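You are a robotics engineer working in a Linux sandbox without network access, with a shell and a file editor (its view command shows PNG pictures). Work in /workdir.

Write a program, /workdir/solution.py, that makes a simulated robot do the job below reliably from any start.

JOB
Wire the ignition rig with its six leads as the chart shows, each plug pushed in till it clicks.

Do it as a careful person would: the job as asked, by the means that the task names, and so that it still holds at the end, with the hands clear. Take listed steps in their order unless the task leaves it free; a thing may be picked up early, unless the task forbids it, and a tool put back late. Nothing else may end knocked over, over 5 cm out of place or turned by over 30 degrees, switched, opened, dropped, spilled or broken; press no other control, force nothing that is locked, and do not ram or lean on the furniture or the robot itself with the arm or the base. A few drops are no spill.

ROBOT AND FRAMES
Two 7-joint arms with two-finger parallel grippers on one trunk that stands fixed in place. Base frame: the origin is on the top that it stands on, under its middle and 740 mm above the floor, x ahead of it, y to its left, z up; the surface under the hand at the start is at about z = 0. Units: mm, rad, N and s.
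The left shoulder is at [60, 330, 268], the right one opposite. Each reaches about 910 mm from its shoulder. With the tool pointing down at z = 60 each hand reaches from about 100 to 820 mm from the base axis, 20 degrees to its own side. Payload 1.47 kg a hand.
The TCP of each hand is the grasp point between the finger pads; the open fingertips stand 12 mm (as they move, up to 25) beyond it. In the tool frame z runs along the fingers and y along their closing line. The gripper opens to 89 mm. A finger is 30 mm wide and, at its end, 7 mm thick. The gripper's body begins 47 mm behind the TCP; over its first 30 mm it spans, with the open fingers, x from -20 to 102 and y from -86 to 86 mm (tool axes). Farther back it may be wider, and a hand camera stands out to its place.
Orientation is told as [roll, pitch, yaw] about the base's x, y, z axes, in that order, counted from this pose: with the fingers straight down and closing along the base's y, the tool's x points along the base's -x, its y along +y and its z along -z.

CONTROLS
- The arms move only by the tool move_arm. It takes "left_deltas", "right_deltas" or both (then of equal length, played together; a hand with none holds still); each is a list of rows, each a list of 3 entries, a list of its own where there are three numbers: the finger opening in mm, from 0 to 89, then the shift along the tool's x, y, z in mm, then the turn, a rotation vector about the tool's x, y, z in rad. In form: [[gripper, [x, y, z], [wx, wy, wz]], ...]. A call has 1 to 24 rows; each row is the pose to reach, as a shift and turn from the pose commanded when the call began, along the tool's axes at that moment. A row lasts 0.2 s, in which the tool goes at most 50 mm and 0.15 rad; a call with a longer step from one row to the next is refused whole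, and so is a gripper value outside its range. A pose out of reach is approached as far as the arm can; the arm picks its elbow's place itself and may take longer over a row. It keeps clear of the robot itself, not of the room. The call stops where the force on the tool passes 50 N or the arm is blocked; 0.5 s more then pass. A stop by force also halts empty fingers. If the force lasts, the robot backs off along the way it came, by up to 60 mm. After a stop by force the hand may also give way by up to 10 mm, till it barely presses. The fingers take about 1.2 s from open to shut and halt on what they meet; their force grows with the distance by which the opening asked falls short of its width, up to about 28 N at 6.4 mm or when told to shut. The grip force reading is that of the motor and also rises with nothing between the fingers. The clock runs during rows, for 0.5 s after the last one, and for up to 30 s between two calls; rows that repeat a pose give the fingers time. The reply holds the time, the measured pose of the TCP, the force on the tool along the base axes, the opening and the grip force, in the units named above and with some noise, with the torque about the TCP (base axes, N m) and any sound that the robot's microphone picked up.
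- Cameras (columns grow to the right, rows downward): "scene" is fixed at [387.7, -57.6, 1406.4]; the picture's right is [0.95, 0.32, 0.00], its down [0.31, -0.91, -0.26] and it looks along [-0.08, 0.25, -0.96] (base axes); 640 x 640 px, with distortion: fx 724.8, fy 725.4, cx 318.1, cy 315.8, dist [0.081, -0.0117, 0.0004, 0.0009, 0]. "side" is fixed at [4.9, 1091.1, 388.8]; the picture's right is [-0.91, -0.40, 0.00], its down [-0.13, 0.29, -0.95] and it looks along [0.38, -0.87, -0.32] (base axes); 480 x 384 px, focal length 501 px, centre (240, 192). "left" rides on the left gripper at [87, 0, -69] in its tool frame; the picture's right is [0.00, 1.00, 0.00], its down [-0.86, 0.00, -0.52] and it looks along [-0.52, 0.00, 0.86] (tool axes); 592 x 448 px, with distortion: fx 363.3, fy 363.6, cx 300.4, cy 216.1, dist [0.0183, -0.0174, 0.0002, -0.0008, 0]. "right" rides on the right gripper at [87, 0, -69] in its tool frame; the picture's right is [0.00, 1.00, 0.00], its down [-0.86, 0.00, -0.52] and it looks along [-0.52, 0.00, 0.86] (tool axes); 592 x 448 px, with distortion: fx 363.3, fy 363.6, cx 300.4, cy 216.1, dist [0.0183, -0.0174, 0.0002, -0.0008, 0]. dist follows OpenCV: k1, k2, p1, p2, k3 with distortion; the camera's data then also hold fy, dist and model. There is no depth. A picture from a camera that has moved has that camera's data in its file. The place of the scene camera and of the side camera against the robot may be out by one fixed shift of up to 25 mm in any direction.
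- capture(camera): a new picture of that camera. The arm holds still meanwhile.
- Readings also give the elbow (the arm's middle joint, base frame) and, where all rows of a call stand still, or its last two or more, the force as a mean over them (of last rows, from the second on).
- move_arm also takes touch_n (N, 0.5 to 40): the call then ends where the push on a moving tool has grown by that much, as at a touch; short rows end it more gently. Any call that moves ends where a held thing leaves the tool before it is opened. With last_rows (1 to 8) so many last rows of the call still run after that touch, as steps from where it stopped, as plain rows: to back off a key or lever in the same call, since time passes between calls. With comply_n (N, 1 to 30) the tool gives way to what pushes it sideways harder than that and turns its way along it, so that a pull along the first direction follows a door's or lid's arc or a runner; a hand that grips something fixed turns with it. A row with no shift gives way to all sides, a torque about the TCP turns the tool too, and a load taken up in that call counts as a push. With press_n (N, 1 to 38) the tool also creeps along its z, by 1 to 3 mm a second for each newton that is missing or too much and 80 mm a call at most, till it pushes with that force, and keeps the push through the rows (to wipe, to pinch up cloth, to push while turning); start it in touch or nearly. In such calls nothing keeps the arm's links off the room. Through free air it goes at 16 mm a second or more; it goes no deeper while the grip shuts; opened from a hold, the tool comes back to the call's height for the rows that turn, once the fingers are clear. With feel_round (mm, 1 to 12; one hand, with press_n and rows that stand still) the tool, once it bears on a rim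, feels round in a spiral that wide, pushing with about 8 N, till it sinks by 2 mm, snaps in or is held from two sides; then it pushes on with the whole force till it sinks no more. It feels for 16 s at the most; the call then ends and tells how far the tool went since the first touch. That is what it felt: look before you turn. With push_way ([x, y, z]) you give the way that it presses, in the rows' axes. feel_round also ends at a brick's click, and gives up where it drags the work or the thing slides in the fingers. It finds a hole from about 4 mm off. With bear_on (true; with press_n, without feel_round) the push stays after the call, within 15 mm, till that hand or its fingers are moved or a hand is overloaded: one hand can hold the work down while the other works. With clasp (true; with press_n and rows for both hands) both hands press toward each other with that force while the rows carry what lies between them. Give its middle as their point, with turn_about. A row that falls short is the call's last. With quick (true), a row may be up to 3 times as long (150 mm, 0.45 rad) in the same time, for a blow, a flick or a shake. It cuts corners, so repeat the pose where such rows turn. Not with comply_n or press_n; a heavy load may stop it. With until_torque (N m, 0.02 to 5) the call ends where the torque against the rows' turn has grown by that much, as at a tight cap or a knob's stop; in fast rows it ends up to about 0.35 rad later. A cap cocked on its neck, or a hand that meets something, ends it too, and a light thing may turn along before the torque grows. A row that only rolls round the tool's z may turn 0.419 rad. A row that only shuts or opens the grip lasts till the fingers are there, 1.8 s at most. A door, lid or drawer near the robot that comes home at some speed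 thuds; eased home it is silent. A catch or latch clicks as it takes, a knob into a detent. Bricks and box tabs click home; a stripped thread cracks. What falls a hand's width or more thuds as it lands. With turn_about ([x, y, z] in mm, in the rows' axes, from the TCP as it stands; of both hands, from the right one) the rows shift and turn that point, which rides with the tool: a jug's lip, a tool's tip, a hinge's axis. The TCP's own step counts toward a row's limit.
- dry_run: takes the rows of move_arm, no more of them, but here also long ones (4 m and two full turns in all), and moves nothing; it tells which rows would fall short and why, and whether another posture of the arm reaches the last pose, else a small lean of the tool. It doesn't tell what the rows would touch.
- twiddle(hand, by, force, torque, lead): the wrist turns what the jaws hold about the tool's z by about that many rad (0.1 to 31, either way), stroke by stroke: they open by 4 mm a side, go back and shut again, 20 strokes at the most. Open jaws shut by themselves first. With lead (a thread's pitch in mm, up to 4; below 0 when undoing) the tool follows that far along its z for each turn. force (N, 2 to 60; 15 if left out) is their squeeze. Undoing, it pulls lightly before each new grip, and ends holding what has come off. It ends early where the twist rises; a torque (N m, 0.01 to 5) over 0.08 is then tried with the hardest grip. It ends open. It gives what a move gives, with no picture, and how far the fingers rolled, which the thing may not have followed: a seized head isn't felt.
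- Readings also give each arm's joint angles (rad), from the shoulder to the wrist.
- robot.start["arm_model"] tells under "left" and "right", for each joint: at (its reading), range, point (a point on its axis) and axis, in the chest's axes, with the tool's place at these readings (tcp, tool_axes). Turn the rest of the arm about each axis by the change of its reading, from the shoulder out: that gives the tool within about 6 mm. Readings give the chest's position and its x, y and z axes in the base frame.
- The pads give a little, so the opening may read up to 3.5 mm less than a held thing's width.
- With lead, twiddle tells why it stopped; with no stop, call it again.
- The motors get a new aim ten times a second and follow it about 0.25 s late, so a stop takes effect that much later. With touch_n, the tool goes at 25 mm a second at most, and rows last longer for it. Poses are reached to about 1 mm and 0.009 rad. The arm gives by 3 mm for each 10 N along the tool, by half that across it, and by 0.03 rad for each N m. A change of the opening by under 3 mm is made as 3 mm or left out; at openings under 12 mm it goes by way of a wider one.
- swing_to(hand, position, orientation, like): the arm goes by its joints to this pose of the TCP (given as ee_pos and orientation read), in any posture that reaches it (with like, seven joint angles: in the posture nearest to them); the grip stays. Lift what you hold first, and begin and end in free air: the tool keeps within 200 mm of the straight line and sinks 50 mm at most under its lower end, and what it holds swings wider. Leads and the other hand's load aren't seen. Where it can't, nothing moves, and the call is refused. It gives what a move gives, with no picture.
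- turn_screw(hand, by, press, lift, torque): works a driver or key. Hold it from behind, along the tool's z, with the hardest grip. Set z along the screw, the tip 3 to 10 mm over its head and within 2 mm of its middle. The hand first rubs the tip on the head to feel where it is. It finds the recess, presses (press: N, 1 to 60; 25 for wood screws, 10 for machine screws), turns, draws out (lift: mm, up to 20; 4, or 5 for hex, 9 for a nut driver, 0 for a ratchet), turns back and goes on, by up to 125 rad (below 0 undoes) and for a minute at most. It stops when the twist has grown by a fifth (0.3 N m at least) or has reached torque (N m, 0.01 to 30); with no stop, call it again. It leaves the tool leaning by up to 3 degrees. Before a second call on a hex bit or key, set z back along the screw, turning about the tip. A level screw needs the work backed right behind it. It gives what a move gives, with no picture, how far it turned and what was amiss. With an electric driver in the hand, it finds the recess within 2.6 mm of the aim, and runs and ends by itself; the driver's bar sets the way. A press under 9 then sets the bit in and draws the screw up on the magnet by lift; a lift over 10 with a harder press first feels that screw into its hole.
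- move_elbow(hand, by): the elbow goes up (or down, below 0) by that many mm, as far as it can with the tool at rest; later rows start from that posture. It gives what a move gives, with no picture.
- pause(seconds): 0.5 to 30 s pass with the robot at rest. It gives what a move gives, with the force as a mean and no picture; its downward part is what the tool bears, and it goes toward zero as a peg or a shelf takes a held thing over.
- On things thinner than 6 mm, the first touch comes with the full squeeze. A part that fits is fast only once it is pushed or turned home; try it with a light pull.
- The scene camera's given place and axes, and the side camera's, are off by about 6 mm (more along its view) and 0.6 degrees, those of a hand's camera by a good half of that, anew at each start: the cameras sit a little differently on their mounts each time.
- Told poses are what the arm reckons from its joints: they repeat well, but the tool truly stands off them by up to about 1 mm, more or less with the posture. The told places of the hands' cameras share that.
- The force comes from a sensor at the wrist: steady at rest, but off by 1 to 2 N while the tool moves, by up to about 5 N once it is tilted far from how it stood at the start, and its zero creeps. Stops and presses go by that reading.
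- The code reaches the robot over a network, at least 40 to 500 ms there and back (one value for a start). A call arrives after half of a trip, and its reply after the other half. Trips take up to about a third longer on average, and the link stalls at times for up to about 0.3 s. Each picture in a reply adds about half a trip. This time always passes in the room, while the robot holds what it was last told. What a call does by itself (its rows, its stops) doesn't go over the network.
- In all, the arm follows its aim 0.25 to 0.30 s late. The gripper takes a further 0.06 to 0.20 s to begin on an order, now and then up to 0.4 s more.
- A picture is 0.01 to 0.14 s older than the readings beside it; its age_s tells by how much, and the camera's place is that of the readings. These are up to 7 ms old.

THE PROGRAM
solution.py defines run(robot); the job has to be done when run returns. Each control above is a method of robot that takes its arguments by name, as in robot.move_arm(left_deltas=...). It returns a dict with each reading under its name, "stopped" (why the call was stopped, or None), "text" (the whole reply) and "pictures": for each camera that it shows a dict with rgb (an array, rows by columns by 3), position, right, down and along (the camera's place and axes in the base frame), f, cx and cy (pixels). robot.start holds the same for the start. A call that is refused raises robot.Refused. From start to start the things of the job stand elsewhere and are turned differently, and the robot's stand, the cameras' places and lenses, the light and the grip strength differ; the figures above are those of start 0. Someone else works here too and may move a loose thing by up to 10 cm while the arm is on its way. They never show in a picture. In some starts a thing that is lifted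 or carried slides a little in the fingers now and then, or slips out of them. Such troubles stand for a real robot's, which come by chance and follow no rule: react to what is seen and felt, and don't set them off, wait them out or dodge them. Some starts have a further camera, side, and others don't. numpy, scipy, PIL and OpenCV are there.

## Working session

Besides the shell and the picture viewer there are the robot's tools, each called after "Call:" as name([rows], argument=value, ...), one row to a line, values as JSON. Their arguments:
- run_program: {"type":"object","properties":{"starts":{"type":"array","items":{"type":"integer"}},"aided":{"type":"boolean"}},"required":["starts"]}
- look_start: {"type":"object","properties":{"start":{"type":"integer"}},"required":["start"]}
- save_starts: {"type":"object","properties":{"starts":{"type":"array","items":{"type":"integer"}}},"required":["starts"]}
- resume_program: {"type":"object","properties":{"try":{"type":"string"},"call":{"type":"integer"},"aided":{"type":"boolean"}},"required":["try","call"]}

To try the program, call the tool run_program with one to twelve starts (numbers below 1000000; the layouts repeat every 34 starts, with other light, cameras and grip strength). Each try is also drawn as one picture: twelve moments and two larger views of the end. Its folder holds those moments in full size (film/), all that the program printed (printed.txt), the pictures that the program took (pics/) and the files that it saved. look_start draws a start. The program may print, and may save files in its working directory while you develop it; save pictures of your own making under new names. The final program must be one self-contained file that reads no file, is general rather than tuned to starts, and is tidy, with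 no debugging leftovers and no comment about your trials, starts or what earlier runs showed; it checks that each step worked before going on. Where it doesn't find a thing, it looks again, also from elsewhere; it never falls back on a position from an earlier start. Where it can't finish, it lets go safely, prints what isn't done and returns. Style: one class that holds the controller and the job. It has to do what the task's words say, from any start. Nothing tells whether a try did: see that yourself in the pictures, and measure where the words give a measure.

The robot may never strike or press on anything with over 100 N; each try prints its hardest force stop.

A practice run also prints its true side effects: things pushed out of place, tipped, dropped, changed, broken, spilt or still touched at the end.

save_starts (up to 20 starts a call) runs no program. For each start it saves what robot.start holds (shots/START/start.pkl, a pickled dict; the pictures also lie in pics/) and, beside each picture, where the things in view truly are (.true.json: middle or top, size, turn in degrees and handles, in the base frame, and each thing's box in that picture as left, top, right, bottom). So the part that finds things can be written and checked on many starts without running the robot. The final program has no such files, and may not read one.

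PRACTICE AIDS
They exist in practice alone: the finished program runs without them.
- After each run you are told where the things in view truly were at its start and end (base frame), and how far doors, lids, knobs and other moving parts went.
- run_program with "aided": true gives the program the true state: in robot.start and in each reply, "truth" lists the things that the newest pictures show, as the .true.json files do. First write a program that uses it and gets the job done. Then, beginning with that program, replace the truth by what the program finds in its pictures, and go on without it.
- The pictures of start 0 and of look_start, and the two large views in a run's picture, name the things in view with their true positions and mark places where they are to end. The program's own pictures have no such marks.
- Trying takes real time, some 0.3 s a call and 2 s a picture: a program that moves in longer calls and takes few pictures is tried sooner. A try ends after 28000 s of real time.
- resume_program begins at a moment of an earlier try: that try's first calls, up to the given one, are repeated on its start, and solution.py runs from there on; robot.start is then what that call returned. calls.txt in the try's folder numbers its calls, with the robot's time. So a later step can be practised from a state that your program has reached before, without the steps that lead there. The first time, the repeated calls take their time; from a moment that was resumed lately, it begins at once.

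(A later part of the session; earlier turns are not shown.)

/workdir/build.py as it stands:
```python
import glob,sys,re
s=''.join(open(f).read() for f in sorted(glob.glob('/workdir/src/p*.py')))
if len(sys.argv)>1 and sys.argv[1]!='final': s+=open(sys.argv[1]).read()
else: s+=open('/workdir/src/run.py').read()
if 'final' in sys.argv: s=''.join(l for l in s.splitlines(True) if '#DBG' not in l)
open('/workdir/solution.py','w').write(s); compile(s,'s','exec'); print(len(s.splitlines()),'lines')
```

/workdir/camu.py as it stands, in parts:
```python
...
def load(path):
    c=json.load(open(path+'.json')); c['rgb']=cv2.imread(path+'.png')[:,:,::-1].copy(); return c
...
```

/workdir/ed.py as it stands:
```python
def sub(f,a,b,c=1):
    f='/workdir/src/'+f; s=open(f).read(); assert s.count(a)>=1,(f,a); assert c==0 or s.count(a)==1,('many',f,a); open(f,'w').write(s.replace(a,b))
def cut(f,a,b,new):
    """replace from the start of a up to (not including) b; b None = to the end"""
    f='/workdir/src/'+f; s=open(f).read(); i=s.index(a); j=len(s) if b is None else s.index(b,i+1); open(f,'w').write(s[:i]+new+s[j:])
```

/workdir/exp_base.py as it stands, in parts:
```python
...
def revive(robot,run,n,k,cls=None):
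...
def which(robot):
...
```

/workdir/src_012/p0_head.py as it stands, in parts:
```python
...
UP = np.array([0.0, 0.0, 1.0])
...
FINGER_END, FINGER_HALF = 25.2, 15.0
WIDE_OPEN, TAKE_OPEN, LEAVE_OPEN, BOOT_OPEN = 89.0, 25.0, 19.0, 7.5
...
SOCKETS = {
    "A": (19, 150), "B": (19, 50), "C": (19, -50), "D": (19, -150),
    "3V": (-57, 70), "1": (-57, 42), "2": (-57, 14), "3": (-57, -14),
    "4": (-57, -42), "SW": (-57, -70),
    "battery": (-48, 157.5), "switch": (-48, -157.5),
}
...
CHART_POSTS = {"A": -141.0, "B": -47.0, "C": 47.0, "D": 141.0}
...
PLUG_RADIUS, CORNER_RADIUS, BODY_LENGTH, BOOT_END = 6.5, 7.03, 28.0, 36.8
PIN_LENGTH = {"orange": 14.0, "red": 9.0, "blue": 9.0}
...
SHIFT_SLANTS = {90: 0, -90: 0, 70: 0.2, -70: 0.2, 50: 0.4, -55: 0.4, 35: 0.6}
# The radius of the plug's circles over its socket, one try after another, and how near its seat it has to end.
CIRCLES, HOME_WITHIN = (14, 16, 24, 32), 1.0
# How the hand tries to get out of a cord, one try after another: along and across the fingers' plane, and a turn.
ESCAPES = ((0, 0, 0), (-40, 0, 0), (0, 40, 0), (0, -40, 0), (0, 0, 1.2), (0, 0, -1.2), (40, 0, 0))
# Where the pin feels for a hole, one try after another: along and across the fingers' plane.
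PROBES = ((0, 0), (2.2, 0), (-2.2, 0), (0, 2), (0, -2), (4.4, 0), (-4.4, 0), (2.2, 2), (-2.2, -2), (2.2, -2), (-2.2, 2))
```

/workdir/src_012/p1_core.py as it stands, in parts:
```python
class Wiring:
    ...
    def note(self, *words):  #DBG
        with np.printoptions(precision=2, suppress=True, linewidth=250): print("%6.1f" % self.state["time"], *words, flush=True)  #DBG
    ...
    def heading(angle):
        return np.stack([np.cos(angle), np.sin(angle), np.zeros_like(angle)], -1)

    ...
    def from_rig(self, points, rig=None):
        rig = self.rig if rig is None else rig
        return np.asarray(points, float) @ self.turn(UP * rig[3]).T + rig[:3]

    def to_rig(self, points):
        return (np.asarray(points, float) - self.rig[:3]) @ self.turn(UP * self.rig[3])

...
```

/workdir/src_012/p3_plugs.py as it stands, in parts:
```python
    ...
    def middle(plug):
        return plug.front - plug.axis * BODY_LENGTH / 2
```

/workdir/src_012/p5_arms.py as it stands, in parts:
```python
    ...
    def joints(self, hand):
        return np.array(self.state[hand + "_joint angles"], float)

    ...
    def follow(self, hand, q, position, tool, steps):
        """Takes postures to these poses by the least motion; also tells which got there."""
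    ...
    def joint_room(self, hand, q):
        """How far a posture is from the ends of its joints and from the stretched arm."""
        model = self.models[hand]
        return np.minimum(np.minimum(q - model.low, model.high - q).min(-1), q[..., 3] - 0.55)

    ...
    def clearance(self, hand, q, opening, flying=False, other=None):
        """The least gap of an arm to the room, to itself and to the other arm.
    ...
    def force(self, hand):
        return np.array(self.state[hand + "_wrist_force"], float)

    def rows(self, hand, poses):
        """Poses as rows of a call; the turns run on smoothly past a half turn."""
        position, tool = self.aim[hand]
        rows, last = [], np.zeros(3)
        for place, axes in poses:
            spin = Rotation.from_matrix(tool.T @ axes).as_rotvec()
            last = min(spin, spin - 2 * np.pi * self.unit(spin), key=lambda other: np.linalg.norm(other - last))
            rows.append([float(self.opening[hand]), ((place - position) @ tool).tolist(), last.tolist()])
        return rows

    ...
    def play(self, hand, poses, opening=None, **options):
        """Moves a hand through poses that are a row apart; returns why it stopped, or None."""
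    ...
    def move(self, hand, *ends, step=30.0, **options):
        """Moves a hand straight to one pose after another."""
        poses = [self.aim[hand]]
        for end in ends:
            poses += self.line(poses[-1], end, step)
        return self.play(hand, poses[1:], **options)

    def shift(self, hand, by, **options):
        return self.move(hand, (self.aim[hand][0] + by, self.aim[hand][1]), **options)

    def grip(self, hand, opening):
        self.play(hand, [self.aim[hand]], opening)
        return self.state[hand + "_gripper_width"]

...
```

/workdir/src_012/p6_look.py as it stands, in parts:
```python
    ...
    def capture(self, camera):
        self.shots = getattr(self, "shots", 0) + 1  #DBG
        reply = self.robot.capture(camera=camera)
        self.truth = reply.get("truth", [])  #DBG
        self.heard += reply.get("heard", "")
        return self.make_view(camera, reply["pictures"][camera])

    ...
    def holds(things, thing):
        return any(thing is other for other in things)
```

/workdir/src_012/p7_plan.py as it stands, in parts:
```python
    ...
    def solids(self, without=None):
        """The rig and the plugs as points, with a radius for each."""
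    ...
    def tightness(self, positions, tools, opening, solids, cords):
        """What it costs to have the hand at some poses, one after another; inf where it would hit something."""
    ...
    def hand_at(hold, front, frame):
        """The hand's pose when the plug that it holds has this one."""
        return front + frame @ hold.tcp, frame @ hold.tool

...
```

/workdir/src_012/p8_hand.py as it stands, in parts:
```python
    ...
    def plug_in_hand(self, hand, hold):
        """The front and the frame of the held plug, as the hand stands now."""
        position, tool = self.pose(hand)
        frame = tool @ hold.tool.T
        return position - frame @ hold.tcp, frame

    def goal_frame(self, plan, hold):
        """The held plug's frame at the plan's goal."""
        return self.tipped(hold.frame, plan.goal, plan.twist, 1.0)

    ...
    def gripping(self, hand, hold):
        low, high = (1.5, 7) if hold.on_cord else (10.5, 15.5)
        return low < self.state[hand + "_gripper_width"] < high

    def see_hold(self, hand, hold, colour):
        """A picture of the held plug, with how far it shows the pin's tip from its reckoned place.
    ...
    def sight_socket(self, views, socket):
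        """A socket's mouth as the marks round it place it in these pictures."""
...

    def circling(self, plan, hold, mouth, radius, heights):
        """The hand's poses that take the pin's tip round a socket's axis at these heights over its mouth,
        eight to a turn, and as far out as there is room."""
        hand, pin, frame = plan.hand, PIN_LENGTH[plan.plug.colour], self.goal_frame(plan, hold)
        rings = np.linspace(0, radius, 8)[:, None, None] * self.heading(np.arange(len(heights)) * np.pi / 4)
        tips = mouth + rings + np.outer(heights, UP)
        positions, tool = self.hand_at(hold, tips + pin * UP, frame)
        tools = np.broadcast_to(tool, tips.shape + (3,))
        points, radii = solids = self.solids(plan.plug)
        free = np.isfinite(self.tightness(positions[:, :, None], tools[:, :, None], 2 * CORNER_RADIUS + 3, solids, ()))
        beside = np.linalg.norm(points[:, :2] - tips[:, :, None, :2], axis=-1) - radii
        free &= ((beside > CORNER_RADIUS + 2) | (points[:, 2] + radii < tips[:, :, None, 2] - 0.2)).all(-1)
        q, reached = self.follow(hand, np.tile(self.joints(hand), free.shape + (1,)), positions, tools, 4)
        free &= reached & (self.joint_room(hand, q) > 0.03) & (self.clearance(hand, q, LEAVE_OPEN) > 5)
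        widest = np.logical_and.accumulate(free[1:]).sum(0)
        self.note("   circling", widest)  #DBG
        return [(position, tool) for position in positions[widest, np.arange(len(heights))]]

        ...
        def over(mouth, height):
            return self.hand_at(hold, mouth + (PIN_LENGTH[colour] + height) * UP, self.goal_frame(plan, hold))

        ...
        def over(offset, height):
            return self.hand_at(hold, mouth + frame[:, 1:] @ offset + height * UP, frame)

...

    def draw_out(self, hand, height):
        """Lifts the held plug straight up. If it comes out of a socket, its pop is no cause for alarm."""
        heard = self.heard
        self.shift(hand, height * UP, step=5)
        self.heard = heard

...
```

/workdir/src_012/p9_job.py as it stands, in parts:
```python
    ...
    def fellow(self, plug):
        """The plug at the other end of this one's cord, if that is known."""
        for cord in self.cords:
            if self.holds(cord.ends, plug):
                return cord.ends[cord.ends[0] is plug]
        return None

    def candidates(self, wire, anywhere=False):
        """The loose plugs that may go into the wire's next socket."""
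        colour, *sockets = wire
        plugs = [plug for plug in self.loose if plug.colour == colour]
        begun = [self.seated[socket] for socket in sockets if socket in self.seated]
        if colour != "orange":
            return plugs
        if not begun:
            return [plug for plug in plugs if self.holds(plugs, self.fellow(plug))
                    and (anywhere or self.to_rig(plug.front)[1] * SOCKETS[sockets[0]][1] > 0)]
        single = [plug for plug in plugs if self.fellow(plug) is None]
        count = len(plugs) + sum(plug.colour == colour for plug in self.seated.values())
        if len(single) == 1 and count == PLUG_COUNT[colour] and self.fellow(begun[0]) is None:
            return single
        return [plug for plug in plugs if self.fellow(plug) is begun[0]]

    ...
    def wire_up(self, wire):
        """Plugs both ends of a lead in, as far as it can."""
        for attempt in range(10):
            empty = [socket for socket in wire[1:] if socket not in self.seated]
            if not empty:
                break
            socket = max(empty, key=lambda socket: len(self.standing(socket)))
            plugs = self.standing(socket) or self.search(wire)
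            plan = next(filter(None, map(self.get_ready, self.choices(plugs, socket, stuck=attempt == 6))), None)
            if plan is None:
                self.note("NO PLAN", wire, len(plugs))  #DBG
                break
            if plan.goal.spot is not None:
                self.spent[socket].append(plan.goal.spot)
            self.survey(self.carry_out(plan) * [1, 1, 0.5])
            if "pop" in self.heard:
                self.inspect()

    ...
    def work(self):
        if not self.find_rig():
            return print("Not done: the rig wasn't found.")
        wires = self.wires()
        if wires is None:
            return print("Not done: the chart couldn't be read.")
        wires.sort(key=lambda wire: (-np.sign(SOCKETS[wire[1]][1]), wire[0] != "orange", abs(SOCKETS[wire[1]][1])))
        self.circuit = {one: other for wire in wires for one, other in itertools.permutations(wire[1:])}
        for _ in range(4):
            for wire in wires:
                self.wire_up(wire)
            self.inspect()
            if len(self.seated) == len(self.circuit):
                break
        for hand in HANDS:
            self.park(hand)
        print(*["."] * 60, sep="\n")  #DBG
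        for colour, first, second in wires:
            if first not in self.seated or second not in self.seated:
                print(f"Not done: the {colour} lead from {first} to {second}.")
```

```bash
cd /workdir; cat ed.py; python - <<'E'
from ed import *
f='src/p8_hand.py'
cut(f,'    def circling(self','    def draw_out(self','''    def over(self, plan, hold, tips):
        """The hand's pose with the held plug upright and its pin's tip at this place, or at each of several."""
        return self.hand_at(hold, tips + PIN_LENGTH[plan.plug.colour] * UP, self.goal_frame(plan, hold))

    def room_at(self, plan, hold, tips):
        """Whether the upright plug, the hand and the arm have room with the pin's tip at each of these places."""
        hand, (positions, tool) = plan.hand, self.over(plan, hold, tips)
        tools = np.broadcast_to(tool, tips.shape + (3,))
        points, radii = solids = self.solids(plan.plug)
        cost = self.tightness(positions[..., None, :], tools[..., None, :, :], 2 * CORNER_RADIUS + 3, solids, ())
        beside = np.linalg.norm(points[:, :2] - tips[..., None, :2], axis=-1) - radii
        free = ((beside > CORNER_RADIUS + 2) | (points[:, 2] + radii < tips[..., None, 2] - 0.2)).all(-1)
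        q, reached = self.follow(hand, np.tile(self.joints(hand), free.shape + (1,)), positions, tools, 6)
        reached &= (self.joint_room(hand, q) > 0.03) & (self.clearance(hand, q, LEAVE_OPEN) > 5)
        return free & np.isfinite(cost) & reached

    def spiral(self, plan, hold, radius):
        """Takes the pin down toward its socket in circles, as wide as there is room for, so that
        cords which hang there slip off the plug's face."""
        rings = np.linspace(0, radius, 8)[:, None, None] * self.heading(np.arange(24) * np.pi / 4)
        tips = self.mouth(plan.goal.socket) + rings + np.outer(np.linspace(45, 8, 24), UP)
        widest = np.logical_and.accumulate(self.room_at(plan, hold, tips)[1:]).sum(0)
        self.note("   spiral", widest)  #DBG
        self.play(plan.hand, [self.over(plan, hold, tip) for tip in tips[widest, np.arange(24)]], touch_n=6)

    def sweep(self, plan, hold, turn):
        """Draws the pin low across its socket and well beyond, to take aside a cord that lies there.
        The first turn goes toward the rig's middle, the later ones the other ways that are open."""
        hand, mouth, paths = plan.hand, self.mouth(plan.goal.socket), []
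        inward = self.from_rig([-20, 0, 0]) - mouth
        for angle in np.arctan2(inward[1], inward[0]) + np.radians(SWEEPS):
            line = mouth + np.outer(np.arange(-18, 96, 6.0), self.heading(angle))
            tips = line[:, None] + np.outer([2, 4.5, 7], UP)
            free = self.room_at(plan, hold, tips)
            back, ahead = (np.logical_and.accumulate(part.any(1)).sum() for part in (free[2::-1], free[3:]))
            if back and ahead > 4:
                paths.append(tips[np.arange(len(tips)), free.argmax(1)][3 - back:3 + ahead])
        self.note("   SWEEP", turn, [(self.to_rig(path[-1]) - self.to_rig(mouth))[:2].round() for path in paths])  #DBG
        if paths:
            path = paths[turn % len(paths)]
            self.move(hand, *(self.over(plan, hold, path[0] + rise * UP) for rise in (43, 0)), step=10, touch_n=5)
            if self.pose(hand)[0][2] < self.over(plan, hold, path[0])[0][2] + 4:
                self.play(hand, [self.over(plan, hold, tip) for tip in path], touch_n=3)
            self.shift(hand, UP * (self.over(plan, hold, mouth + 55 * UP)[0] - self.aim[hand][0])[2], step=10, touch_n=5)
            self.move(hand, self.over(plan, hold, mouth + 55 * UP), step=15, touch_n=5)

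    def come_down(self, plan, hold, radius):
        """Brings the pin down to just over its socket; returns the mouth as seen and the pin's error, or None."""
        hand, colour, socket = plan.hand, plan.plug.colour, plan.goal.socket
        views = [self.see_hold(hand, hold, colour)]
        for height in (45, 8):
            if radius and height < 45:
                self.spiral(plan, hold, radius)
            pose = self.over(plan, hold, self.mouth(socket) + height * UP)
            self.move(hand, pose, step=10, touch_n=6)
            if np.linalg.norm(self.pose(hand)[0] - pose[0]) > 6 or not self.gripping(hand, hold):
                return None
            views.append(self.see_hold(hand, hold, colour))
        return self.sight_socket(views, socket), views[-1].miss

    def press(self, hand, point, lowest, rest, limit):
        """Pushes a point of the hand, given in the tool's frame, down in steps till a click, the height lowest
        or the force limit; returns the force at each step. Since a cocked pin jams, the hand yields sideways
        and turns with the torque about that point."""
        pushes, turned = [], np.zeros(3)
        while True:
            (force, torque), (position, tool) = self.load(hand) - rest, self.pose(hand)
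            torque = (torque + np.cross(force, tool @ point) / 1000) * [1, 1, 0]
            pushes.append(force[2])
            self.note("   press", "%.1f" % ((position + tool @ point)[2] - lowest), force, (torque[:2] * 1000).round(), np.degrees(turned[:2]).round(1))  #DBG
            if "snap" in self.heard or force[2] > limit or (position + tool @ point)[2] < lowest or len(pushes) > 30:
                return np.array(pushes)
            spin = np.clip(turned + np.clip(0.35 * torque, -0.035, 0.035), -0.14, 0.14) - turned
            cocked = force[2] > 12 and np.linalg.norm(spin) > 0.02
            step = np.r_[np.clip(0.1 * force[:2], -0.6, 0.6), -0.3 if cocked else -1.5]
            position, tool = self.aim[hand]
            self.move(hand, (position + step + (tool - self.turn(spin) @ tool) @ point, self.turn(spin) @ tool))
            turned += spin

    def clicked_home(self, pushes):
        """Whether the plug clicked and gave way. With a cord under its face it may click, but stays hard."""
        return "snap" in self.heard and pushes[-1] < min(pushes.max() - 1.5, 13.5)

    def feel_hole(self, plan, hold, mouth):
        """Sets the pin down at one place after another till it sinks; returns the load at rest, or None."""
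        hand, pin, frame = plan.hand, PIN_LENGTH[plan.plug.colour], self.goal_frame(plan, hold)

        def depth():
            return pin + mouth[2] - self.plug_in_hand(hand, hold)[0][2]

        for offset in PROBES:
            place = mouth + frame[:, 1:] @ offset
            self.move(hand, self.over(plan, hold, place + 3.5 * UP))
            rest = self.load(hand)
            self.move(hand, self.over(plan, hold, place + (1 - pin) * UP), step=1, touch_n=7)
            self.note("   probe", offset, "depth %.1f" % depth(), (self.force(hand) - rest[0]) @ frame)  #DBG
            if 1.2 < depth() < 3.7:
                self.press(hand, self.pin_tip(plan, hold), mouth[2] - 3.7, rest, 11.5)
            if not self.gripping(hand, hold):
                break
            if depth() > 3.3 or "snap" in self.heard:
                return rest
            self.shift(hand, UP * (3.5 + depth()))
        return None

    @staticmethod
    def pin_tip(plan, hold):
        """The tip of the held plug's pin in the tool's frame."""
        return ([PIN_LENGTH[plan.plug.colour], 0, 0] - hold.tcp) @ hold.tool

    def push_shoulder(self, plan, hold, mouth, rest):
        """Lets go of a plug that stands in its socket and pushes it with the fingers' corners on its shoulder,
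        which can't slide as the grip on its sides does. Returns the force at each step."""
        hand, frame = plan.hand, self.goal_frame(plan, hold)
        corner, tool = np.array([np.sign(hold.slant) * FINGER_HALF, 0, FINGER_END]), frame @ hold.tool
        home = mouth + BODY_LENGTH * UP - tool @ corner
        self.grip(hand, LEAVE_OPEN)
        self.move(hand, (home + 12 * UP, tool), step=6, touch_n=6)
        self.grip(hand, BOOT_OPEN)
        self.move(hand, (home, tool), step=1, touch_n=10)
        self.note("   shoulder at %.1f" % (self.pose(hand)[0] - home)[2], self.state[hand + "_gripper_width"], self.force(hand) - rest[0])  #DBG
        pushes = self.press(hand, corner, mouth[2] + BODY_LENGTH - 3, rest, 26)
        self.move(hand, self.pose(hand))
        self.grip(hand, LEAVE_OPEN)
        return pushes

    def push_home(self, plan, hold, mouth, miss, last):
        """Finds the hole and pushes the plug in; tells whether it is home. If not, the hand holds it as before.
        At the last try any click will do."""
        hand, colour, pin = plan.hand, plan.plug.colour, PIN_LENGTH[plan.plug.colour]
        self.heard = self.heard.replace("snap", "")
        rest = self.feel_hole(plan, hold, mouth - miss)
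        if rest is None:
            return False
        pushes = self.press(hand, self.pin_tip(plan, hold), (mouth - miss)[2] - pin, rest, 20)
        self.move(hand, self.pose(hand))
        if self.clicked_home(pushes):
            return True
        rise = self.rise([self.capture(hand)], mouth, colour)
        if "snap" in self.heard:
            return last or not rise > HOME_WITHIN
        front, frame = self.plug_in_hand(hand, hold)[0], self.goal_frame(plan, hold)
        slid = rise - (front + miss - mouth)[2] > 2.5
        if not (rise < min(7.5, pin - 3.5) and (last or (slid and rise > CORD_UNDER))):
            return False
        seat = mouth - miss + frame[:, 2] * ((front - mouth + miss) @ frame[:, 2])
        if self.clicked_home(self.push_shoulder(plan, hold, seat, rest)):
            return True
        rise = np.nan_to_num(self.rise([self.capture(hand)], mouth, colour))
        if "snap" in self.heard and (last or rise < HOME_WITHIN):
            return True
        self.move(hand, self.hand_at(hold, seat + max(rise, 1) * UP, frame), step=4, touch_n=5)
        self.grip(hand, 0.0)
        return False

    def plug_in(self, plan, hold):
        """Takes the held plug down into its socket; tells whether it clicked home.

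        A cord between the plug and the socket keeps it from going home. So a plug that won't
        is drawn out again, sweeps the socket clear and comes down once more."""
        for turn, radius in enumerate(SPIRALS):
            if turn:
                self.sweep(plan, hold, turn - 1)
            sighted = self.come_down(plan, hold, radius)
            if sighted is None:
                break
            if self.push_home(plan, hold, *sighted, last=turn == len(SPIRALS) - 1):
                return True
            self.note("   AGAIN", "snap" in self.heard)  #DBG
            if not self.gripping(plan.hand, hold):
                break
            self.draw_out(plan.hand, PIN_LENGTH[plan.plug.colour] + 45)
        return False

''')
f='src/p5_arms.py'
sub(f,'''    def rows(self, hand, poses):''','''    def load(self, hand):
        """The force on a hand and the torque about its TCP, in N m."""
        return np.array([self.force(hand), self.state[hand + "_wrist_torque"]], float)

    def rows(self, hand, poses):''')
f='src/p0_head.py'
cut(f,"# The radius of the plug's circles","# How the hand tries","""# A plug is home if it stands less than this over its socket's mouth; a cord under it holds it up to that high.
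HOME_WITHIN, CORD_UNDER = 1.3, 3.3
# The radius of the circles in which a plug comes down to its socket, one try after another.
SPIRALS = (0, 0, 16, 0, 24, 0, 0)
# The ways in which the pin sweeps a socket clear, in degrees from the way to the rig's middle.
SWEEPS = (0, 90, -90, 45, -45, 180, 135, -135)
""")
cut(f,"PROBES = (","\n\nclass","""PROBES = ((0, 0), (-2.2, 0), (2.2, 0), (0, 2), (0, -2), (-4.4, 0), (4.4, 0),
          (-2.2, 2), (2.2, -2), (-2.2, -2), (2.2, 2))
# The robot's time after which no further plug is taken, in s.
TIME_LIMIT = 7000
""")
f='src/p9_job.py'
sub(f,'''        if not begun:
            return [plug for plug in plugs if self.holds(plugs, self.fellow(plug))
                    and (anywhere or self.to_rig(plug.front)[1] * SOCKETS[sockets[0]][1] > 0)]
''','''        if not begun:
            whole = [plug for plug in plugs if self.holds(plugs, self.fellow(plug))]
            if not anywhere:
                return [plug for plug in whole if self.to_rig(plug.front)[1] * SOCKETS[sockets[0]][1] > 0]
            half_done = any((post in self.seated) != (self.circuit[post] in self.seated) for post in CHART_POSTS)
            return whole or ([] if half_done else plugs)
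''')
sub(f,"            if not empty:\n","            if not empty or self.state[\"time\"] > TIME_LIMIT:\n")
sub(f,'''        print(*["."] * 60, sep="\\n")  #DBG\n''','''        print(" " * 3000)  #DBG\n''')
E
cat > exp_resume.py <<'E'
exec(open('/workdir/exp_base.py').read(),globals())
def experiment(robot):
    w=revive(robot,*which(robot))
    w.wire_up(('orange','A','2'))
    print(' '*3000)
E
python build.py src_run_resume.py; python lint.py; sed -n 50,72p src/p0_head.py
```

```text
def sub(f,a,b,c=1):
    f='/workdir/src/'+f; s=open(f).read(); assert s.count(a)>=1,(f,a); assert c==0 or s.count(a)==1,('many',f,a); open(f,'w').write(s.replace(a,b))
def cut(f,a,b,new):
    """replace from the start of a up to (not including) b; b None = to the end"""
    f='/workdir/src/'+f; s=open(f).read(); i=s.index(a); j=len(s) if b is None else s.index(b,i+1); open(f,'w').write(s[:i]+new+s[j:])
1893 lines
unknown attrs []
unused methods [] unused attrs set()
unused globals []
undefined x top
undefined s top
undefined y top
undefined z top
undefined r top
undefined experiment run
long lines [190, 585, 775, 793, 911, 1009, 1317, 1583, 1763]
BOARD, BOARD_Z = (114.0, 204.0), 11.0
# The bench's uprights and header board stand behind this X.
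BACK_X = 345.0

# The chart: places on its sheet, to the right of its middle and up from its foot.
CHART_SIZE = (420.0, 300.0)
CHART_STRIP = {"1": -51.0, "2": -17.0, "3": 17.0, "4": 51.0}
CHART_POSTS = {"A": -141.0, "B": -47.0, "C": 47.0, "D": 141.0}

# A plug, along its axis from the front face of its body toward the pin.
PLUG_RADIUS, CORNER_RADIUS, BODY_LENGTH, BOOT_END = 6.5, 7.03, 28.0, 36.8
PIN_LENGTH = {"orange": 14.0, "red": 9.0, "blue": 9.0}
PLUG_COUNT = {"orange": 8, "red": 2, "blue": 2}
CORD_LENGTH, CORD_STEP = 338.0, 6.0
HIGHEST_CARRY, DRAG_HEIGHT, CLEAR_HEIGHT = 170.0, 250.0, 240.0
# Angles in degrees at which the fingers may lie to a plug, and how little each is liked.
SLANTS = {35: 0, 45: 0.3, 55: 0.8, -45: 1.0, -55: 1.0, -65: 1.3, -75: 2.0}
SHIFT_SLANTS = {90: 0, -90: 0, 70: 0.2, -70: 0.2, 50: 0.4, -55: 0.4, 35: 0.6}
# The radius of the plug's circles over its socket, one try after another, and how near its seat it has to end.
CIRCLES, HOME_WITHIN = (14, 16, 24, 32), 1.0
# How the hand tries to get out of a cord, one try after another: along and across the fingers' plane, and a turn.
ESCAPES = ((0, 0, 0), (-40, 0, 0), (0, 40, 0), (0, -40, 0), (0, 0, 1.2), (0, 0, -1.2), (40, 0, 0))
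# Where the pin feels for a hole, one try after another: along and across the fingers' plane.
Traceback (most recent call last):
  File "<stdin>", line 3, in <module>
  File "/workdir/ed.py", line 5, in cut
    f='/workdir/src/'+f; s=open(f).read(); i=s.index(a); j=len(s) if b is None else s.index(b,i+1); open(f,'w').write(s[:i]+new+s[j:])
                           ~~~~^^^
FileNotFoundError: [Errno 2] No such file or directory: '/workdir/src/src/p8_hand.py'
```

```bash
cd /workdir; python - <<'E'
from ed import *
f='p8_hand.py'
cut(f,'    def circling(self','    def draw_out(self','''    def over(self, plan, hold, tips):
        """The hand's pose with the held plug upright and its pin's tip at this place, or at each of several."""
        return self.hand_at(hold, tips + PIN_LENGTH[plan.plug.colour] * UP, self.goal_frame(plan, hold))

    def room_at(self, plan, hold, tips):
        """Whether the upright plug, the hand and the arm have room with the pin's tip at each of these places."""
        hand, (positions, tool) = plan.hand, self.over(plan, hold, tips)
        tools = np.broadcast_to(tool, tips.shape + (3,))
        points, radii = solids = self.solids(plan.plug)
        cost = self.tightness(positions[..., None, :], tools[..., None, :, :], 2 * CORNER_RADIUS + 3, solids, ())
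        beside = np.linalg.norm(points[:, :2] - tips[..., None, :2], axis=-1) - radii
        free = ((beside > CORNER_RADIUS + 2) | (points[:, 2] + radii < tips[..., None, 2] - 0.2)).all(-1)
        q, reached = self.follow(hand, np.tile(self.joints(hand), free.shape + (1,)), positions, tools, 6)
        reached &= (self.joint_room(hand, q) > 0.03) & (self.clearance(hand, q, LEAVE_OPEN) > 5)
        return free & np.isfinite(cost) & reached

    def spiral(self, plan, hold, radius):
        """Takes the pin down toward its socket in circles, as wide as there is room for, so that
        cords which hang there slip off the plug's face."""
        rings = np.linspace(0, radius, 8)[:, None, None] * self.heading(np.arange(24) * np.pi / 4)
        tips = self.mouth(plan.goal.socket) + rings + np.outer(np.linspace(45, 8, 24), UP)
        widest = np.logical_and.accumulate(self.room_at(plan, hold, tips)[1:]).sum(0)
        self.note("   spiral", widest)  #DBG
        self.play(plan.hand, [self.over(plan, hold, tip) for tip in tips[widest, np.arange(24)]], touch_n=6)

    def sweep(self, plan, hold, turn):
        """Draws the pin low across its socket and well beyond, to take aside a cord that lies there.
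        The first turn goes toward the rig's middle, the later ones the other ways that are open."""
        hand, mouth, paths = plan.hand, self.mouth(plan.goal.socket), []
        inward = self.from_rig([-20, 0, 0]) - mouth
        for angle in np.arctan2(inward[1], inward[0]) + np.radians(SWEEPS):
            line = mouth + np.outer(np.arange(-18, 96, 6.0), self.heading(angle))
            tips = line[:, None] + np.outer([2, 4.5, 7], UP)
            free = self.room_at(plan, hold, tips)
            back, ahead = (np.logical_and.accumulate(part.any(1)).sum() for part in (free[2::-1], free[3:]))
            if back and ahead > 4:
                paths.append(tips[np.arange(len(tips)), free.argmax(1)][3 - back:3 + ahead])
        self.note("   SWEEP", turn, [(self.to_rig(path[-1]) - self.to_rig(mouth))[:2].round() for path in paths])  #DBG
        if paths:
            path, above = paths[turn % len(paths)], self.over(plan, hold, mouth + 55 * UP)
            start = self.over(plan, hold, path[0])
            self.move(hand, (start[0] + 43 * UP, start[1]), start, step=10, touch_n=5)
            if np.linalg.norm(self.pose(hand)[0] - start[0]) < 4:
                self.play(hand, [self.over(plan, hold, tip) for tip in path], touch_n=3)
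            self.shift(hand, UP * (above[0] - self.aim[hand][0]), step=10, touch_n=5)
            self.move(hand, above, step=15, touch_n=5)

    def come_down(self, plan, hold, radius):
        """Brings the pin down to just over its socket; returns the mouth as seen and the pin's error, or None."""
        hand, colour, socket = plan.hand, plan.plug.colour, plan.goal.socket
        views = [self.see_hold(hand, hold, colour)]
        for height in (45, 8):
            if radius and height < 45:
                self.spiral(plan, hold, radius)
            pose = self.over(plan, hold, self.mouth(socket) + height * UP)
            self.move(hand, pose, step=10, touch_n=6)
            if np.linalg.norm(self.pose(hand)[0] - pose[0]) > 6 or not self.gripping(hand, hold):
                return None
            views.append(self.see_hold(hand, hold, colour))
        return self.sight_socket(views, socket), views[-1].miss

    def press(self, hand, point, lowest, rest, limit):
        """Pushes a point of the hand, given in the tool's frame, down in steps till a click, the height lowest
        or the force limit; returns the force at each step. Since a cocked pin jams, the hand yields sideways
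        and turns with the torque about that point."""
        pushes, turned = [], np.zeros(3)
        while True:
            (force, torque), (position, tool) = self.load(hand) - rest, self.pose(hand)
            torque = (torque + np.cross(force, tool @ point) / 1000) * [1, 1, 0]
            pushes.append(force[2])
            self.note("   press", "%.1f" % ((position + tool @ point)[2] - lowest), force, (torque[:2] * 1000).round(), np.degrees(turned[:2]).round(1))  #DBG
            if "snap" in self.heard or force[2] > limit or (position + tool @ point)[2] < lowest or len(pushes) > 30:
                return np.array(pushes)
            spin = np.clip(turned + np.clip(0.35 * torque, -0.035, 0.035), -0.14, 0.14) - turned
            cocked = force[2] > 12 and np.linalg.norm(spin) > 0.02
            step = np.r_[np.clip(0.1 * force[:2], -0.6, 0.6), -0.3 if cocked else -1.5]
            position, tool = self.aim[hand]
            self.move(hand, (position + step + (tool - self.turn(spin) @ tool) @ point, self.turn(spin) @ tool))
            turned += spin

    def clicked_home(self, pushes):
        """Whether the plug clicked and gave way. With a cord under its face it may click, but stays hard."""
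        return "snap" in self.heard and pushes[-1] < min(pushes.max() - 1.5, 13.5)

    @staticmethod
    def pin_tip(plan, hold):
        """The tip of the held plug's pin in the tool's frame."""
        return ([PIN_LENGTH[plan.plug.colour], 0, 0] - hold.tcp) @ hold.tool

    def feel_hole(self, plan, hold, mouth):
        """Sets the pin down at one place after another till it sinks; returns the load at rest, or None."""
        hand, pin, frame = plan.hand, PIN_LENGTH[plan.plug.colour], self.goal_frame(plan, hold)

        def depth():
            return pin + mouth[2] - self.plug_in_hand(hand, hold)[0][2]

        for offset in PROBES:
            place = mouth + frame[:, 1:] @ offset
            self.move(hand, self.over(plan, hold, place + 3.5 * UP))
            rest = self.load(hand)
            self.move(hand, self.over(plan, hold, place + (1 - pin) * UP), step=1, touch_n=7)
            self.note("   probe", offset, "depth %.1f" % depth(), (self.force(hand) - rest[0]) @ frame)  #DBG
            if 1.2 < depth() < 3.7:
                self.press(hand, self.pin_tip(plan, hold), mouth[2] - 3.7, rest, 11.5)
            if not self.gripping(hand, hold):
                break
            if depth() > 3.3 or "snap" in self.heard:
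                return rest
            self.shift(hand, UP * (3.5 + depth()))
        return None

    def push_shoulder(self, plan, hold, front, rest):
        """Lets go of a plug that stands in its socket and pushes it till its front is at this place, with the
        fingers' corners on its shoulder, where they can't slide. Returns the force at each step."""
        hand, tool = plan.hand, self.goal_frame(plan, hold) @ hold.tool
        corner = np.array([np.sign(hold.slant) * FINGER_HALF, 0, FINGER_END])
        home = front + BODY_LENGTH * UP - tool @ corner
        self.grip(hand, LEAVE_OPEN)
        self.move(hand, (home + 12 * UP, tool), step=6, touch_n=6)
        self.grip(hand, BOOT_OPEN)
        self.move(hand, (home, tool), step=1, touch_n=10)
        self.note("   shoulder at %.1f" % (self.pose(hand)[0] - home)[2], self.state[hand + "_gripper_width"], self.force(hand) - rest[0])  #DBG
        pushes = self.press(hand, corner, front[2] + BODY_LENGTH - 3, rest, 26)
        self.move(hand, self.pose(hand))
        self.grip(hand, LEAVE_OPEN)
        return pushes

    def push_home(self, plan, hold, mouth, miss, last):
        """Finds the hole and pushes the plug in; tells whether it is home. If not, the hand holds it as before.
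        At the last try any click will do."""
        hand, colour, pin = plan.hand, plan.plug.colour, PIN_LENGTH[plan.plug.colour]
        self.heard = self.heard.replace("snap", "")
        rest = self.feel_hole(plan, hold, mouth - miss)
        if rest is None:
            return False
        pushes = self.press(hand, self.pin_tip(plan, hold), (mouth - miss)[2] - pin - 1, rest, 20)
        self.move(hand, self.pose(hand))
        if self.clicked_home(pushes):
            return True
        rise = self.rise([self.capture(hand)], mouth, colour)
        if "snap" in self.heard:
            return last or not rise > HOME_WITHIN
        offset, frame = self.plug_in_hand(hand, hold)[0] + miss - mouth, self.goal_frame(plan, hold)
        slid = rise > max(offset[2] + 2.5, CORD_UNDER)
        if not (HOME_WITHIN < rise < min(7.5, pin - 3.5) and (slid or last)):
            return False
        front = mouth - miss * [1, 1, 0] + frame[:, 2] * (offset @ frame[:, 2])
        if self.clicked_home(self.push_shoulder(plan, hold, front, rest)):
            return True
        rise = np.nan_to_num(self.rise([self.capture(hand)], mouth, colour))
        if "snap" in self.heard and (last or rise < HOME_WITHIN):
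            return True
        self.move(hand, self.hand_at(hold, front + max(rise, 1) * UP, frame), step=4, touch_n=5)
        self.grip(hand, 0.0)
        return False

    def plug_in(self, plan, hold):
        """Takes the held plug down into its socket; tells whether it clicked home.

        A cord between the plug and the socket keeps it from going home. So a plug that won't
        is drawn out again, sweeps the socket clear and comes down once more."""
        for turn, radius in enumerate(SPIRALS):
            if turn:
                self.sweep(plan, hold, turn - 1)
            sighted = self.come_down(plan, hold, radius)
            if sighted is None:
                break
            if self.push_home(plan, hold, *sighted, last=turn == len(SPIRALS) - 1):
                return True
            self.note("   AGAIN", "snap" in self.heard)  #DBG
            if not self.gripping(plan.hand, hold):
                break
            self.draw_out(plan.hand, PIN_LENGTH[plan.plug.colour] + 45)
        return False

''')
f='p5_arms.py'
sub(f,'''    def rows(self, hand, poses):''','''    def load(self, hand):
        """The force on a hand and the torque about its TCP, in N m."""
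        return np.array([self.force(hand), self.state[hand + "_wrist_torque"]], float)

    def rows(self, hand, poses):''')
f='p0_head.py'
cut(f,"# The radius of the plug's circles","# How the hand tries","""# A plug is home if it stands less than this over its socket's mouth; a cord under it holds it up to that high.
HOME_WITHIN, CORD_UNDER = 1.3, 3.3
# The radius of the circles in which a plug comes down to its socket, one try after another.
SPIRALS = (0, 0, 16, 0, 24, 0, 0)
# The ways in which the pin sweeps a socket clear, in degrees from the way to the rig's middle.
SWEEPS = (0, 90, -90, 45, -45, 180, 135, -135)
""")
cut(f,"PROBES = (",None,"""PROBES = ((0, 0), (-2.2, 0), (2.2, 0), (0, 2), (0, -2), (-4.4, 0), (4.4, 0),
          (-2.2, 2), (2.2, -2), (-2.2, -2), (2.2, 2))
# The robot's time after which no further plug is taken, in s.
TIME_LIMIT = 7000
""")
f='p9_job.py'
sub(f,'''        if not begun:
            return [plug for plug in plugs if self.holds(plugs, self.fellow(plug))
                    and (anywhere or self.to_rig(plug.front)[1] * SOCKETS[sockets[0]][1] > 0)]
''','''        if not begun:
            whole = [plug for plug in plugs if self.holds(plugs, self.fellow(plug))]
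            if not anywhere:
                return [plug for plug in whole if self.to_rig(plug.front)[1] * SOCKETS[sockets[0]][1] > 0]
            half_done = any((post in self.seated) != (self.circuit[post] in self.seated) for post in CHART_POSTS)
            return whole or ([] if half_done else plugs)
''')
sub(f,"            if not empty:\n","            if not empty or self.state[\"time\"] > TIME_LIMIT:\n")
sub(f,'''        print(*["."] * 60, sep="\\n")  #DBG\n''','''        print(" " * 3000)  #DBG\n''')
E
python build.py src_run_resume.py; python lint.py; sed -n 68,90p solution.py
```

```text
1948 lines
unknown attrs []
unused methods [] unused attrs set()
unused globals []
undefined x top
undefined s top
undefined y top
undefined z top
undefined r top
undefined experiment run
long lines [195, 590, 780, 798, 920, 1018, 1326, 1815]
# A plug is home if it stands less than this over its socket's mouth; a cord under it holds it up to that high.
HOME_WITHIN, CORD_UNDER = 1.3, 3.3
# The radius of the circles in which a plug comes down to its socket, one try after another.
SPIRALS = (0, 0, 16, 0, 24, 0, 0)
# The ways in which the pin sweeps a socket clear, in degrees from the way to the rig's middle.
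SWEEPS = (0, 90, -90, 45, -45, 180, 135, -135)
# How the hand tries to get out of a cord, one try after another: along and across the fingers' plane, and a turn.
ESCAPES = ((0, 0, 0), (-40, 0, 0), (0, 40, 0), (0, -40, 0), (0, 0, 1.2), (0, 0, -1.2), (40, 0, 0))
# Where the pin feels for a hole, one try after another: along and across the fingers' plane.
PROBES = ((0, 0), (-2.2, 0), (2.2, 0), (0, 2), (0, -2), (-4.4, 0), (4.4, 0),
          (-2.2, 2), (2.2, -2), (-2.2, -2), (2.2, 2))
# The robot's time after which no further plug is taken, in s.
TIME_LIMIT = 7000
class Wiring:
    """The two arms, what their cameras have found, and the job itself."""

    def __init__(self, robot):
        self.robot = robot
        self.state = robot.start
        self.mount = {name: np.zeros(6) for name in HANDS}
        self.models = {hand: self.arm_model(hand) for hand in HANDS}
        self.aim = {hand: self.pose(hand) for hand in HANDS}
        self.opening = dict.fromkeys(HANDS, WIDE_OPEN)
```

Call:
resume_program(try="012_start36", call=123)

```text
start 36: the program ran to its end; ended at 475 s after 129 calls; force stops 0; side effects: none; picture: runs/016_start36/film.png
truly, at the start (base frame, mm): spark lead middle [351.0, 637.0, 2.0]; orange plug middle [331.0, 529.0, 7.0], turned -111.0 degrees; orange plug middle [373.0, 530.0, 7.0], turned -90.0 degrees; spark lead middle [426.0, 683.0, 2.0]; orange plug middle [414.0, 574.0, 7.0], turned -107.0 degrees; orange plug middle [456.0, 578.0, 7.0], turned -86.0 degrees; spark lead middle [286.0, -166.0, 2.0]; orange plug middle [322.0, -63.0, 7.0], turned -145.0 degrees; orange plug middle [359.0, -85.0, 7.0], turned -118.0 degrees; spark lead middle [517.0, -157.0, 2.0]; orange plug middle [465.0, -61.0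, 7.0], turned -98.0 degrees; orange plug middle [505.0, -49.0, 7.0], turned -70.0 degrees; red lead middle [149.0, 596.0, 2.0]; red plug middle [177.0, 493.0, 7.0], turned -109.0 degrees; red plug middle [215.0, 512.0, 7.0], turned -67.0 degrees; blue lead middle [209.0, -147.0, 2.0]
truly, at the end (base frame, mm): spark lead middle [334.0, 339.0, 66.0]; orange plug middle [273.0, 292.0, 52.0], turned 77.0 degrees; orange plug middle [349.0, 300.0, 52.0], turned -89.0 degrees; spark lead middle [294.0, 332.0, 81.0]; orange plug middle [273.0, 264.0, 53.0], turned 130.0 degrees; orange plug middle [349.0, 400.0, 52.0], turned 75.0 degrees; spark lead middle [286.0, -166.0, 2.0]; orange plug middle [322.0, -63.0, 7.0], turned -145.0 degrees; orange plug middle [359.0, -85.0, 7.0], turned -118.0 degrees; spark lead middle [517.0, -157.0, 2.0]; orange plug middle [465.0, -61.0, 7.0], turned -98.0 degrees; orange plug middle [505.0, -49.0, 7.0], turned -70.0 degrees; red lead middle [149.0, 596.0, 2.0]; red plug middle [177.0, 493.0, 7.0], turned -109.0 degrees; red plug middle [215.0, 512.0, 7.0], turned -67.0 degrees; blue lead middle [209.0, -147.0, 2.0]
```

```bash
cd /workdir; grep -v -E "stop:|   plug |  cord |seated|swing|refined" runs/016_start36/printed.txt | cut -c1-150
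```

```text
revive (0.0, '012', 36, 39)
 229.2 plan left orange [127. 317.   7.] to A slant 35 lean 0 twist 160 back 22 height 127 cost 3.0 (hold 0.5)
 263.7    seen 45 [ 0.28 -0.    0.13] [ 0.   -0.07] support 0.91 2 pic 2
 266.0    seen 14 [ 0.01 -0.    0.28] [0.   0.04] support 0.92 3 pic 3
 269.1    at plug [0.67 0.09 0.36] [-0.8  0.2  0.1]
 270.4    width 12.8 27.7
 282.1    in hand [0.33 0.25 0.43] 0.81 [-0.09  3.67  0.6 ] [4. 0.] 0.89 13.2 pic 4
 282.1    SLID
 284.3    in hand [-0.01  0.06  0.25] 0.78 [-0.05 -1.03  0.25] [-1.  0.] 0.78 13.2 pic 5
 286.8    in hand [ 0.08 -0.06 -0.31] 0.73 [ 0.15  0.26 -0.29] [1. 0.] 0.73 13.2 pic 6
 286.8    socket [-0.13 -0.02  0.11] 9
 290.5    probe (0, 0) depth 1.7 [-0.4   0.03  0.1 ]
 290.5    press 2.0 [0.1 0.  0.4] [48.  3.] [0. 0.]
 291.4    press 0.5 [-1.   2.1  2.5] [-38.   1.] [1.  0.1]
 292.3    press -0.4 [-0.9  0.7  3.2] [33. -8.] [0.2 0.1]
 292.3    press 10.9 [-0.9  0.7  3.2] [33. -8.] [0. 0.]
 293.2    press 10.3 [-1.1 -0.3  4.9] [ 53. -25.] [ 0.7 -0.2]
 294.1    press 7.4 [0.5 0.5 2.5] [-16. -18.] [ 1.7 -0.7]
 295.0    press 7.1 [-0.9  0.   6.2] [ 21. -29.] [ 1.4 -1. ]
 295.9    press 6.9 [-0.7 -0.2  9.6] [-27.  29.] [ 1.8 -1.6]
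 296.8    press 6.0 [-0.9 -0.3  9.8] [-12.  36.] [ 1.3 -1. ]
 297.7    press 4.9 [ 0.   0.1 11.5] [-56.  25.] [ 1.  -0.3]
 298.6    press 4.4 [-1.5 -0.9 14.3] [-31.   5.] [-0.1  0.2]
 299.5    press 2.8 [-0.9 -1.1 15.9] [ 78. -18.] [-0.7  0.3]
 300.4    press 2.9 [-1.  -0.5 16.4] [-14.  21.] [ 0.8 -0. ]
 301.3    press 2.6 [-1.3 -1.  18.2] [-11. -11.] [0.6 0.4]
 302.2    heard snap
 302.2    press 1.1 [-0.4 -1.3 19.1] [45.  1.] [0.4 0.1]
 303.2    rise [-0.04 -0.13  2.22] 0.66 1 pic 7 []
 303.2    AGAIN True
 306.6    heard pop
 306.6    SWEEP 0 [array([-23., -87.]), array([ 87., -23.]), array([-75.,  20.]), array([ 46., -78.]), array([-78., -46.]), array([23., 87.]), array([
 322.2    in hand [-0.97 -0.13 -0.38] 0.77 [-0.97 -0.36 -0.42] [ 0. -0.] 0.77 13.2 pic 8
 323.7    in hand [-0.91 -0.1  -0.64] 0.76 [-0.91 -0.01 -0.66] [ 0. -0.] 0.76 13.2 pic 9
 326.2    in hand [-1.32 -0.12 -0.64] 0.70 [-1.36 -0.54 -0.67] [-0. -0.] 0.69 13.2 pic 10
 326.2    socket [-0.22 -0.1   0.1 ] 9
 331.4    probe (0, 0) depth 8.1 [0.2  0.54 0.48]
 331.4    press 6.9 [ 0.6  0.4 -0.2] [-3. 29.] [0. 0.]
 332.3    press 6.9 [-0.7  2.6  2. ] [-18.  -3.] [-0.1  0.6]
 333.2    press 6.7 [-0.6  0.1  7.5] [-35.  10.] [-0.4  0.5]
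 334.1    press 6.0 [-1.8  0.1  9.9] [-26.  30.] [-1.1  0.7]
 335.0    press 5.4 [-0.7  0.4 11.6] [40. 67.] [-1.7  1.3]
 335.9    press 5.4 [-3.6  1.6 15.5] [ -16. -137.] [-0.9  2.7]
 336.7    heard snap
 336.7    press 1.9 [0.8 1.  8.2] [-8. 61.] [-1.2  0.7]
 337.6 RESULT A True 13.2
 348.0 look left [ 55. 243.  20.] cost 0.5
 356.1 plan left orange [ 68. 270.   7.] to [ 68. 382.   9.] slant 90 lean 0 twist 1 back 33 height 50 cost 3.0 (hold 0.5)
 375.8    seen 45 [-0.25 -0.    0.21] [0.   0.01] support 0.90 2 pic 15
 378.1    seen 14 [ 0.02  0.   -0.  ] [-0.   -0.07] support 0.90 3 pic 16
 381.2    at plug [0.2  0.12 0.3 ] [-0.2  0.6  0.7]
 382.7    width 12.8 27.8
 391.5 RESULT None True 12.8
 402.5 look left [ 39. 258.  18.] cost 0.5
 410.6 plan left orange [ 70. 382.   7.] to 2 slant 45 lean 0 twist -120 back 24 height 127 cost 1.6 (hold 0.8)
 422.4    seen 45 [-0.21  0.    0.3 ] [ 0.   -0.12] support 0.93 2 pic 21
 424.8    seen 14 [-0.13  0.   -0.02] [-0.    0.05] support 0.93 3 pic 22
 427.9    at plug [ 0.74 -0.39  0.57] [-0.5  0.9  1.1]
 429.4    width 13.2 28.4
 439.9    in hand [-0.15  0.08 -0.54] 0.72 [-0.22  0.73 -0.54] [-1. -1.] 0.70 13.2 pic 23
 442.1    in hand [ 0.19  0.1  -0.81] 0.72 [ 0.    0.4  -0.87] [-2. -1.] 0.72 13.2 pic 24
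 444.6    in hand [ 0.14  0.08 -0.59] 0.73 [ 0.11  1.37 -0.58] [ 1. -1.] 0.72 13.2 pic 25
 444.6    socket [ 0.1  -0.35  0.22] 17
 449.7    probe (0, 0) depth 8.9 [-0.9  -0.7   0.06]
 449.7    press 6.1 [-0.5  0.5  0.9] [-29. -16.] [0. 0.]
 450.6    press 6.1 [-0.7  1.2  4.1] [-58. -33.] [-0.6 -0.3]
 451.5    press 6.1 [-1.1  1.4  7.4] [-50. -17.] [-1.7 -1. ]
 452.4    press 5.1 [-0.7  0.8  9.2] [-36. -12.] [-2.7 -1.3]
 453.3    press 4.9 [-1.3  0.7 13.1] [ 2. 16.] [-3.5 -1.6]
 454.2    heard snap
 454.2    press 1.3 [-0.6  0.6  8.5] [-28. -47.] [-3.4 -1.2]
 455.1 RESULT 2 True 12.8
 465.7 look left [ 14. 190.  21.] cost 0.8
                                                                                                                                                      
```

```bash
cd /workdir; python - <<'E'
from ed import *
sub('p8_hand.py','''            self.move(hand, (position + step + (tool - self.turn(spin) @ tool) @ point, self.turn(spin) @ tool))
''','''            self.play(hand, 4 * [(position + step + (tool - self.turn(spin) @ tool) @ point, self.turn(spin) @ tool)])
''')
E
python build.py final; awk 'length>120 {print FILENAME": "FNR": "length": "$0}' solution.py
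```

```text
1904 lines
solution.py: 192: 123:         parts = [0.5 * (a - c) / min(a - 2 * b + c, -1e-9) for a, b, c in (scores[i - 1:i + 2, j], scores[i, j - 1:j + 2])]
solution.py: 587: 122:             size = self.sample(maps.depth, pixels) * np.linalg.norm(points - self.placed(view)[0], axis=1) / view.focal[0]
solution.py: 777: 122:         gaps += [self.rod_gap(points, model.points[0] * [1, 1, 0], model.points[0], 58) for model in self.models.values()]
solution.py: 795: 122:         own = np.linalg.norm(centres[..., 7:, None, :] - centres[..., None, :3, :], axis=-1) - radii[7:, None] - radii[:3]
solution.py: 914: 127:         vias = start + np.clip(random.uniform(-0.25, 1.25, (240, 1)) + random.normal(0, 0.12, (240, 7)), 0, 1) * (goal - start)
solution.py: 1007: 125:         offsets = np.array([(0, 0)] + [(r * np.cos(a), r * np.sin(a)) for r in (110, 220) for a in np.arange(6) * np.pi / 3])
solution.py: 1307: 121:         down = [np.broadcast_to(part, (len(q),) + part.shape) for part in self.approach(hold, np.array([60, 30, 0, 40]))]
solution.py: 1778: 125:         other = fellow.front if fellow and not (done and socket and self.circuit[socket] in self.seated) else plan.plug.front
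```

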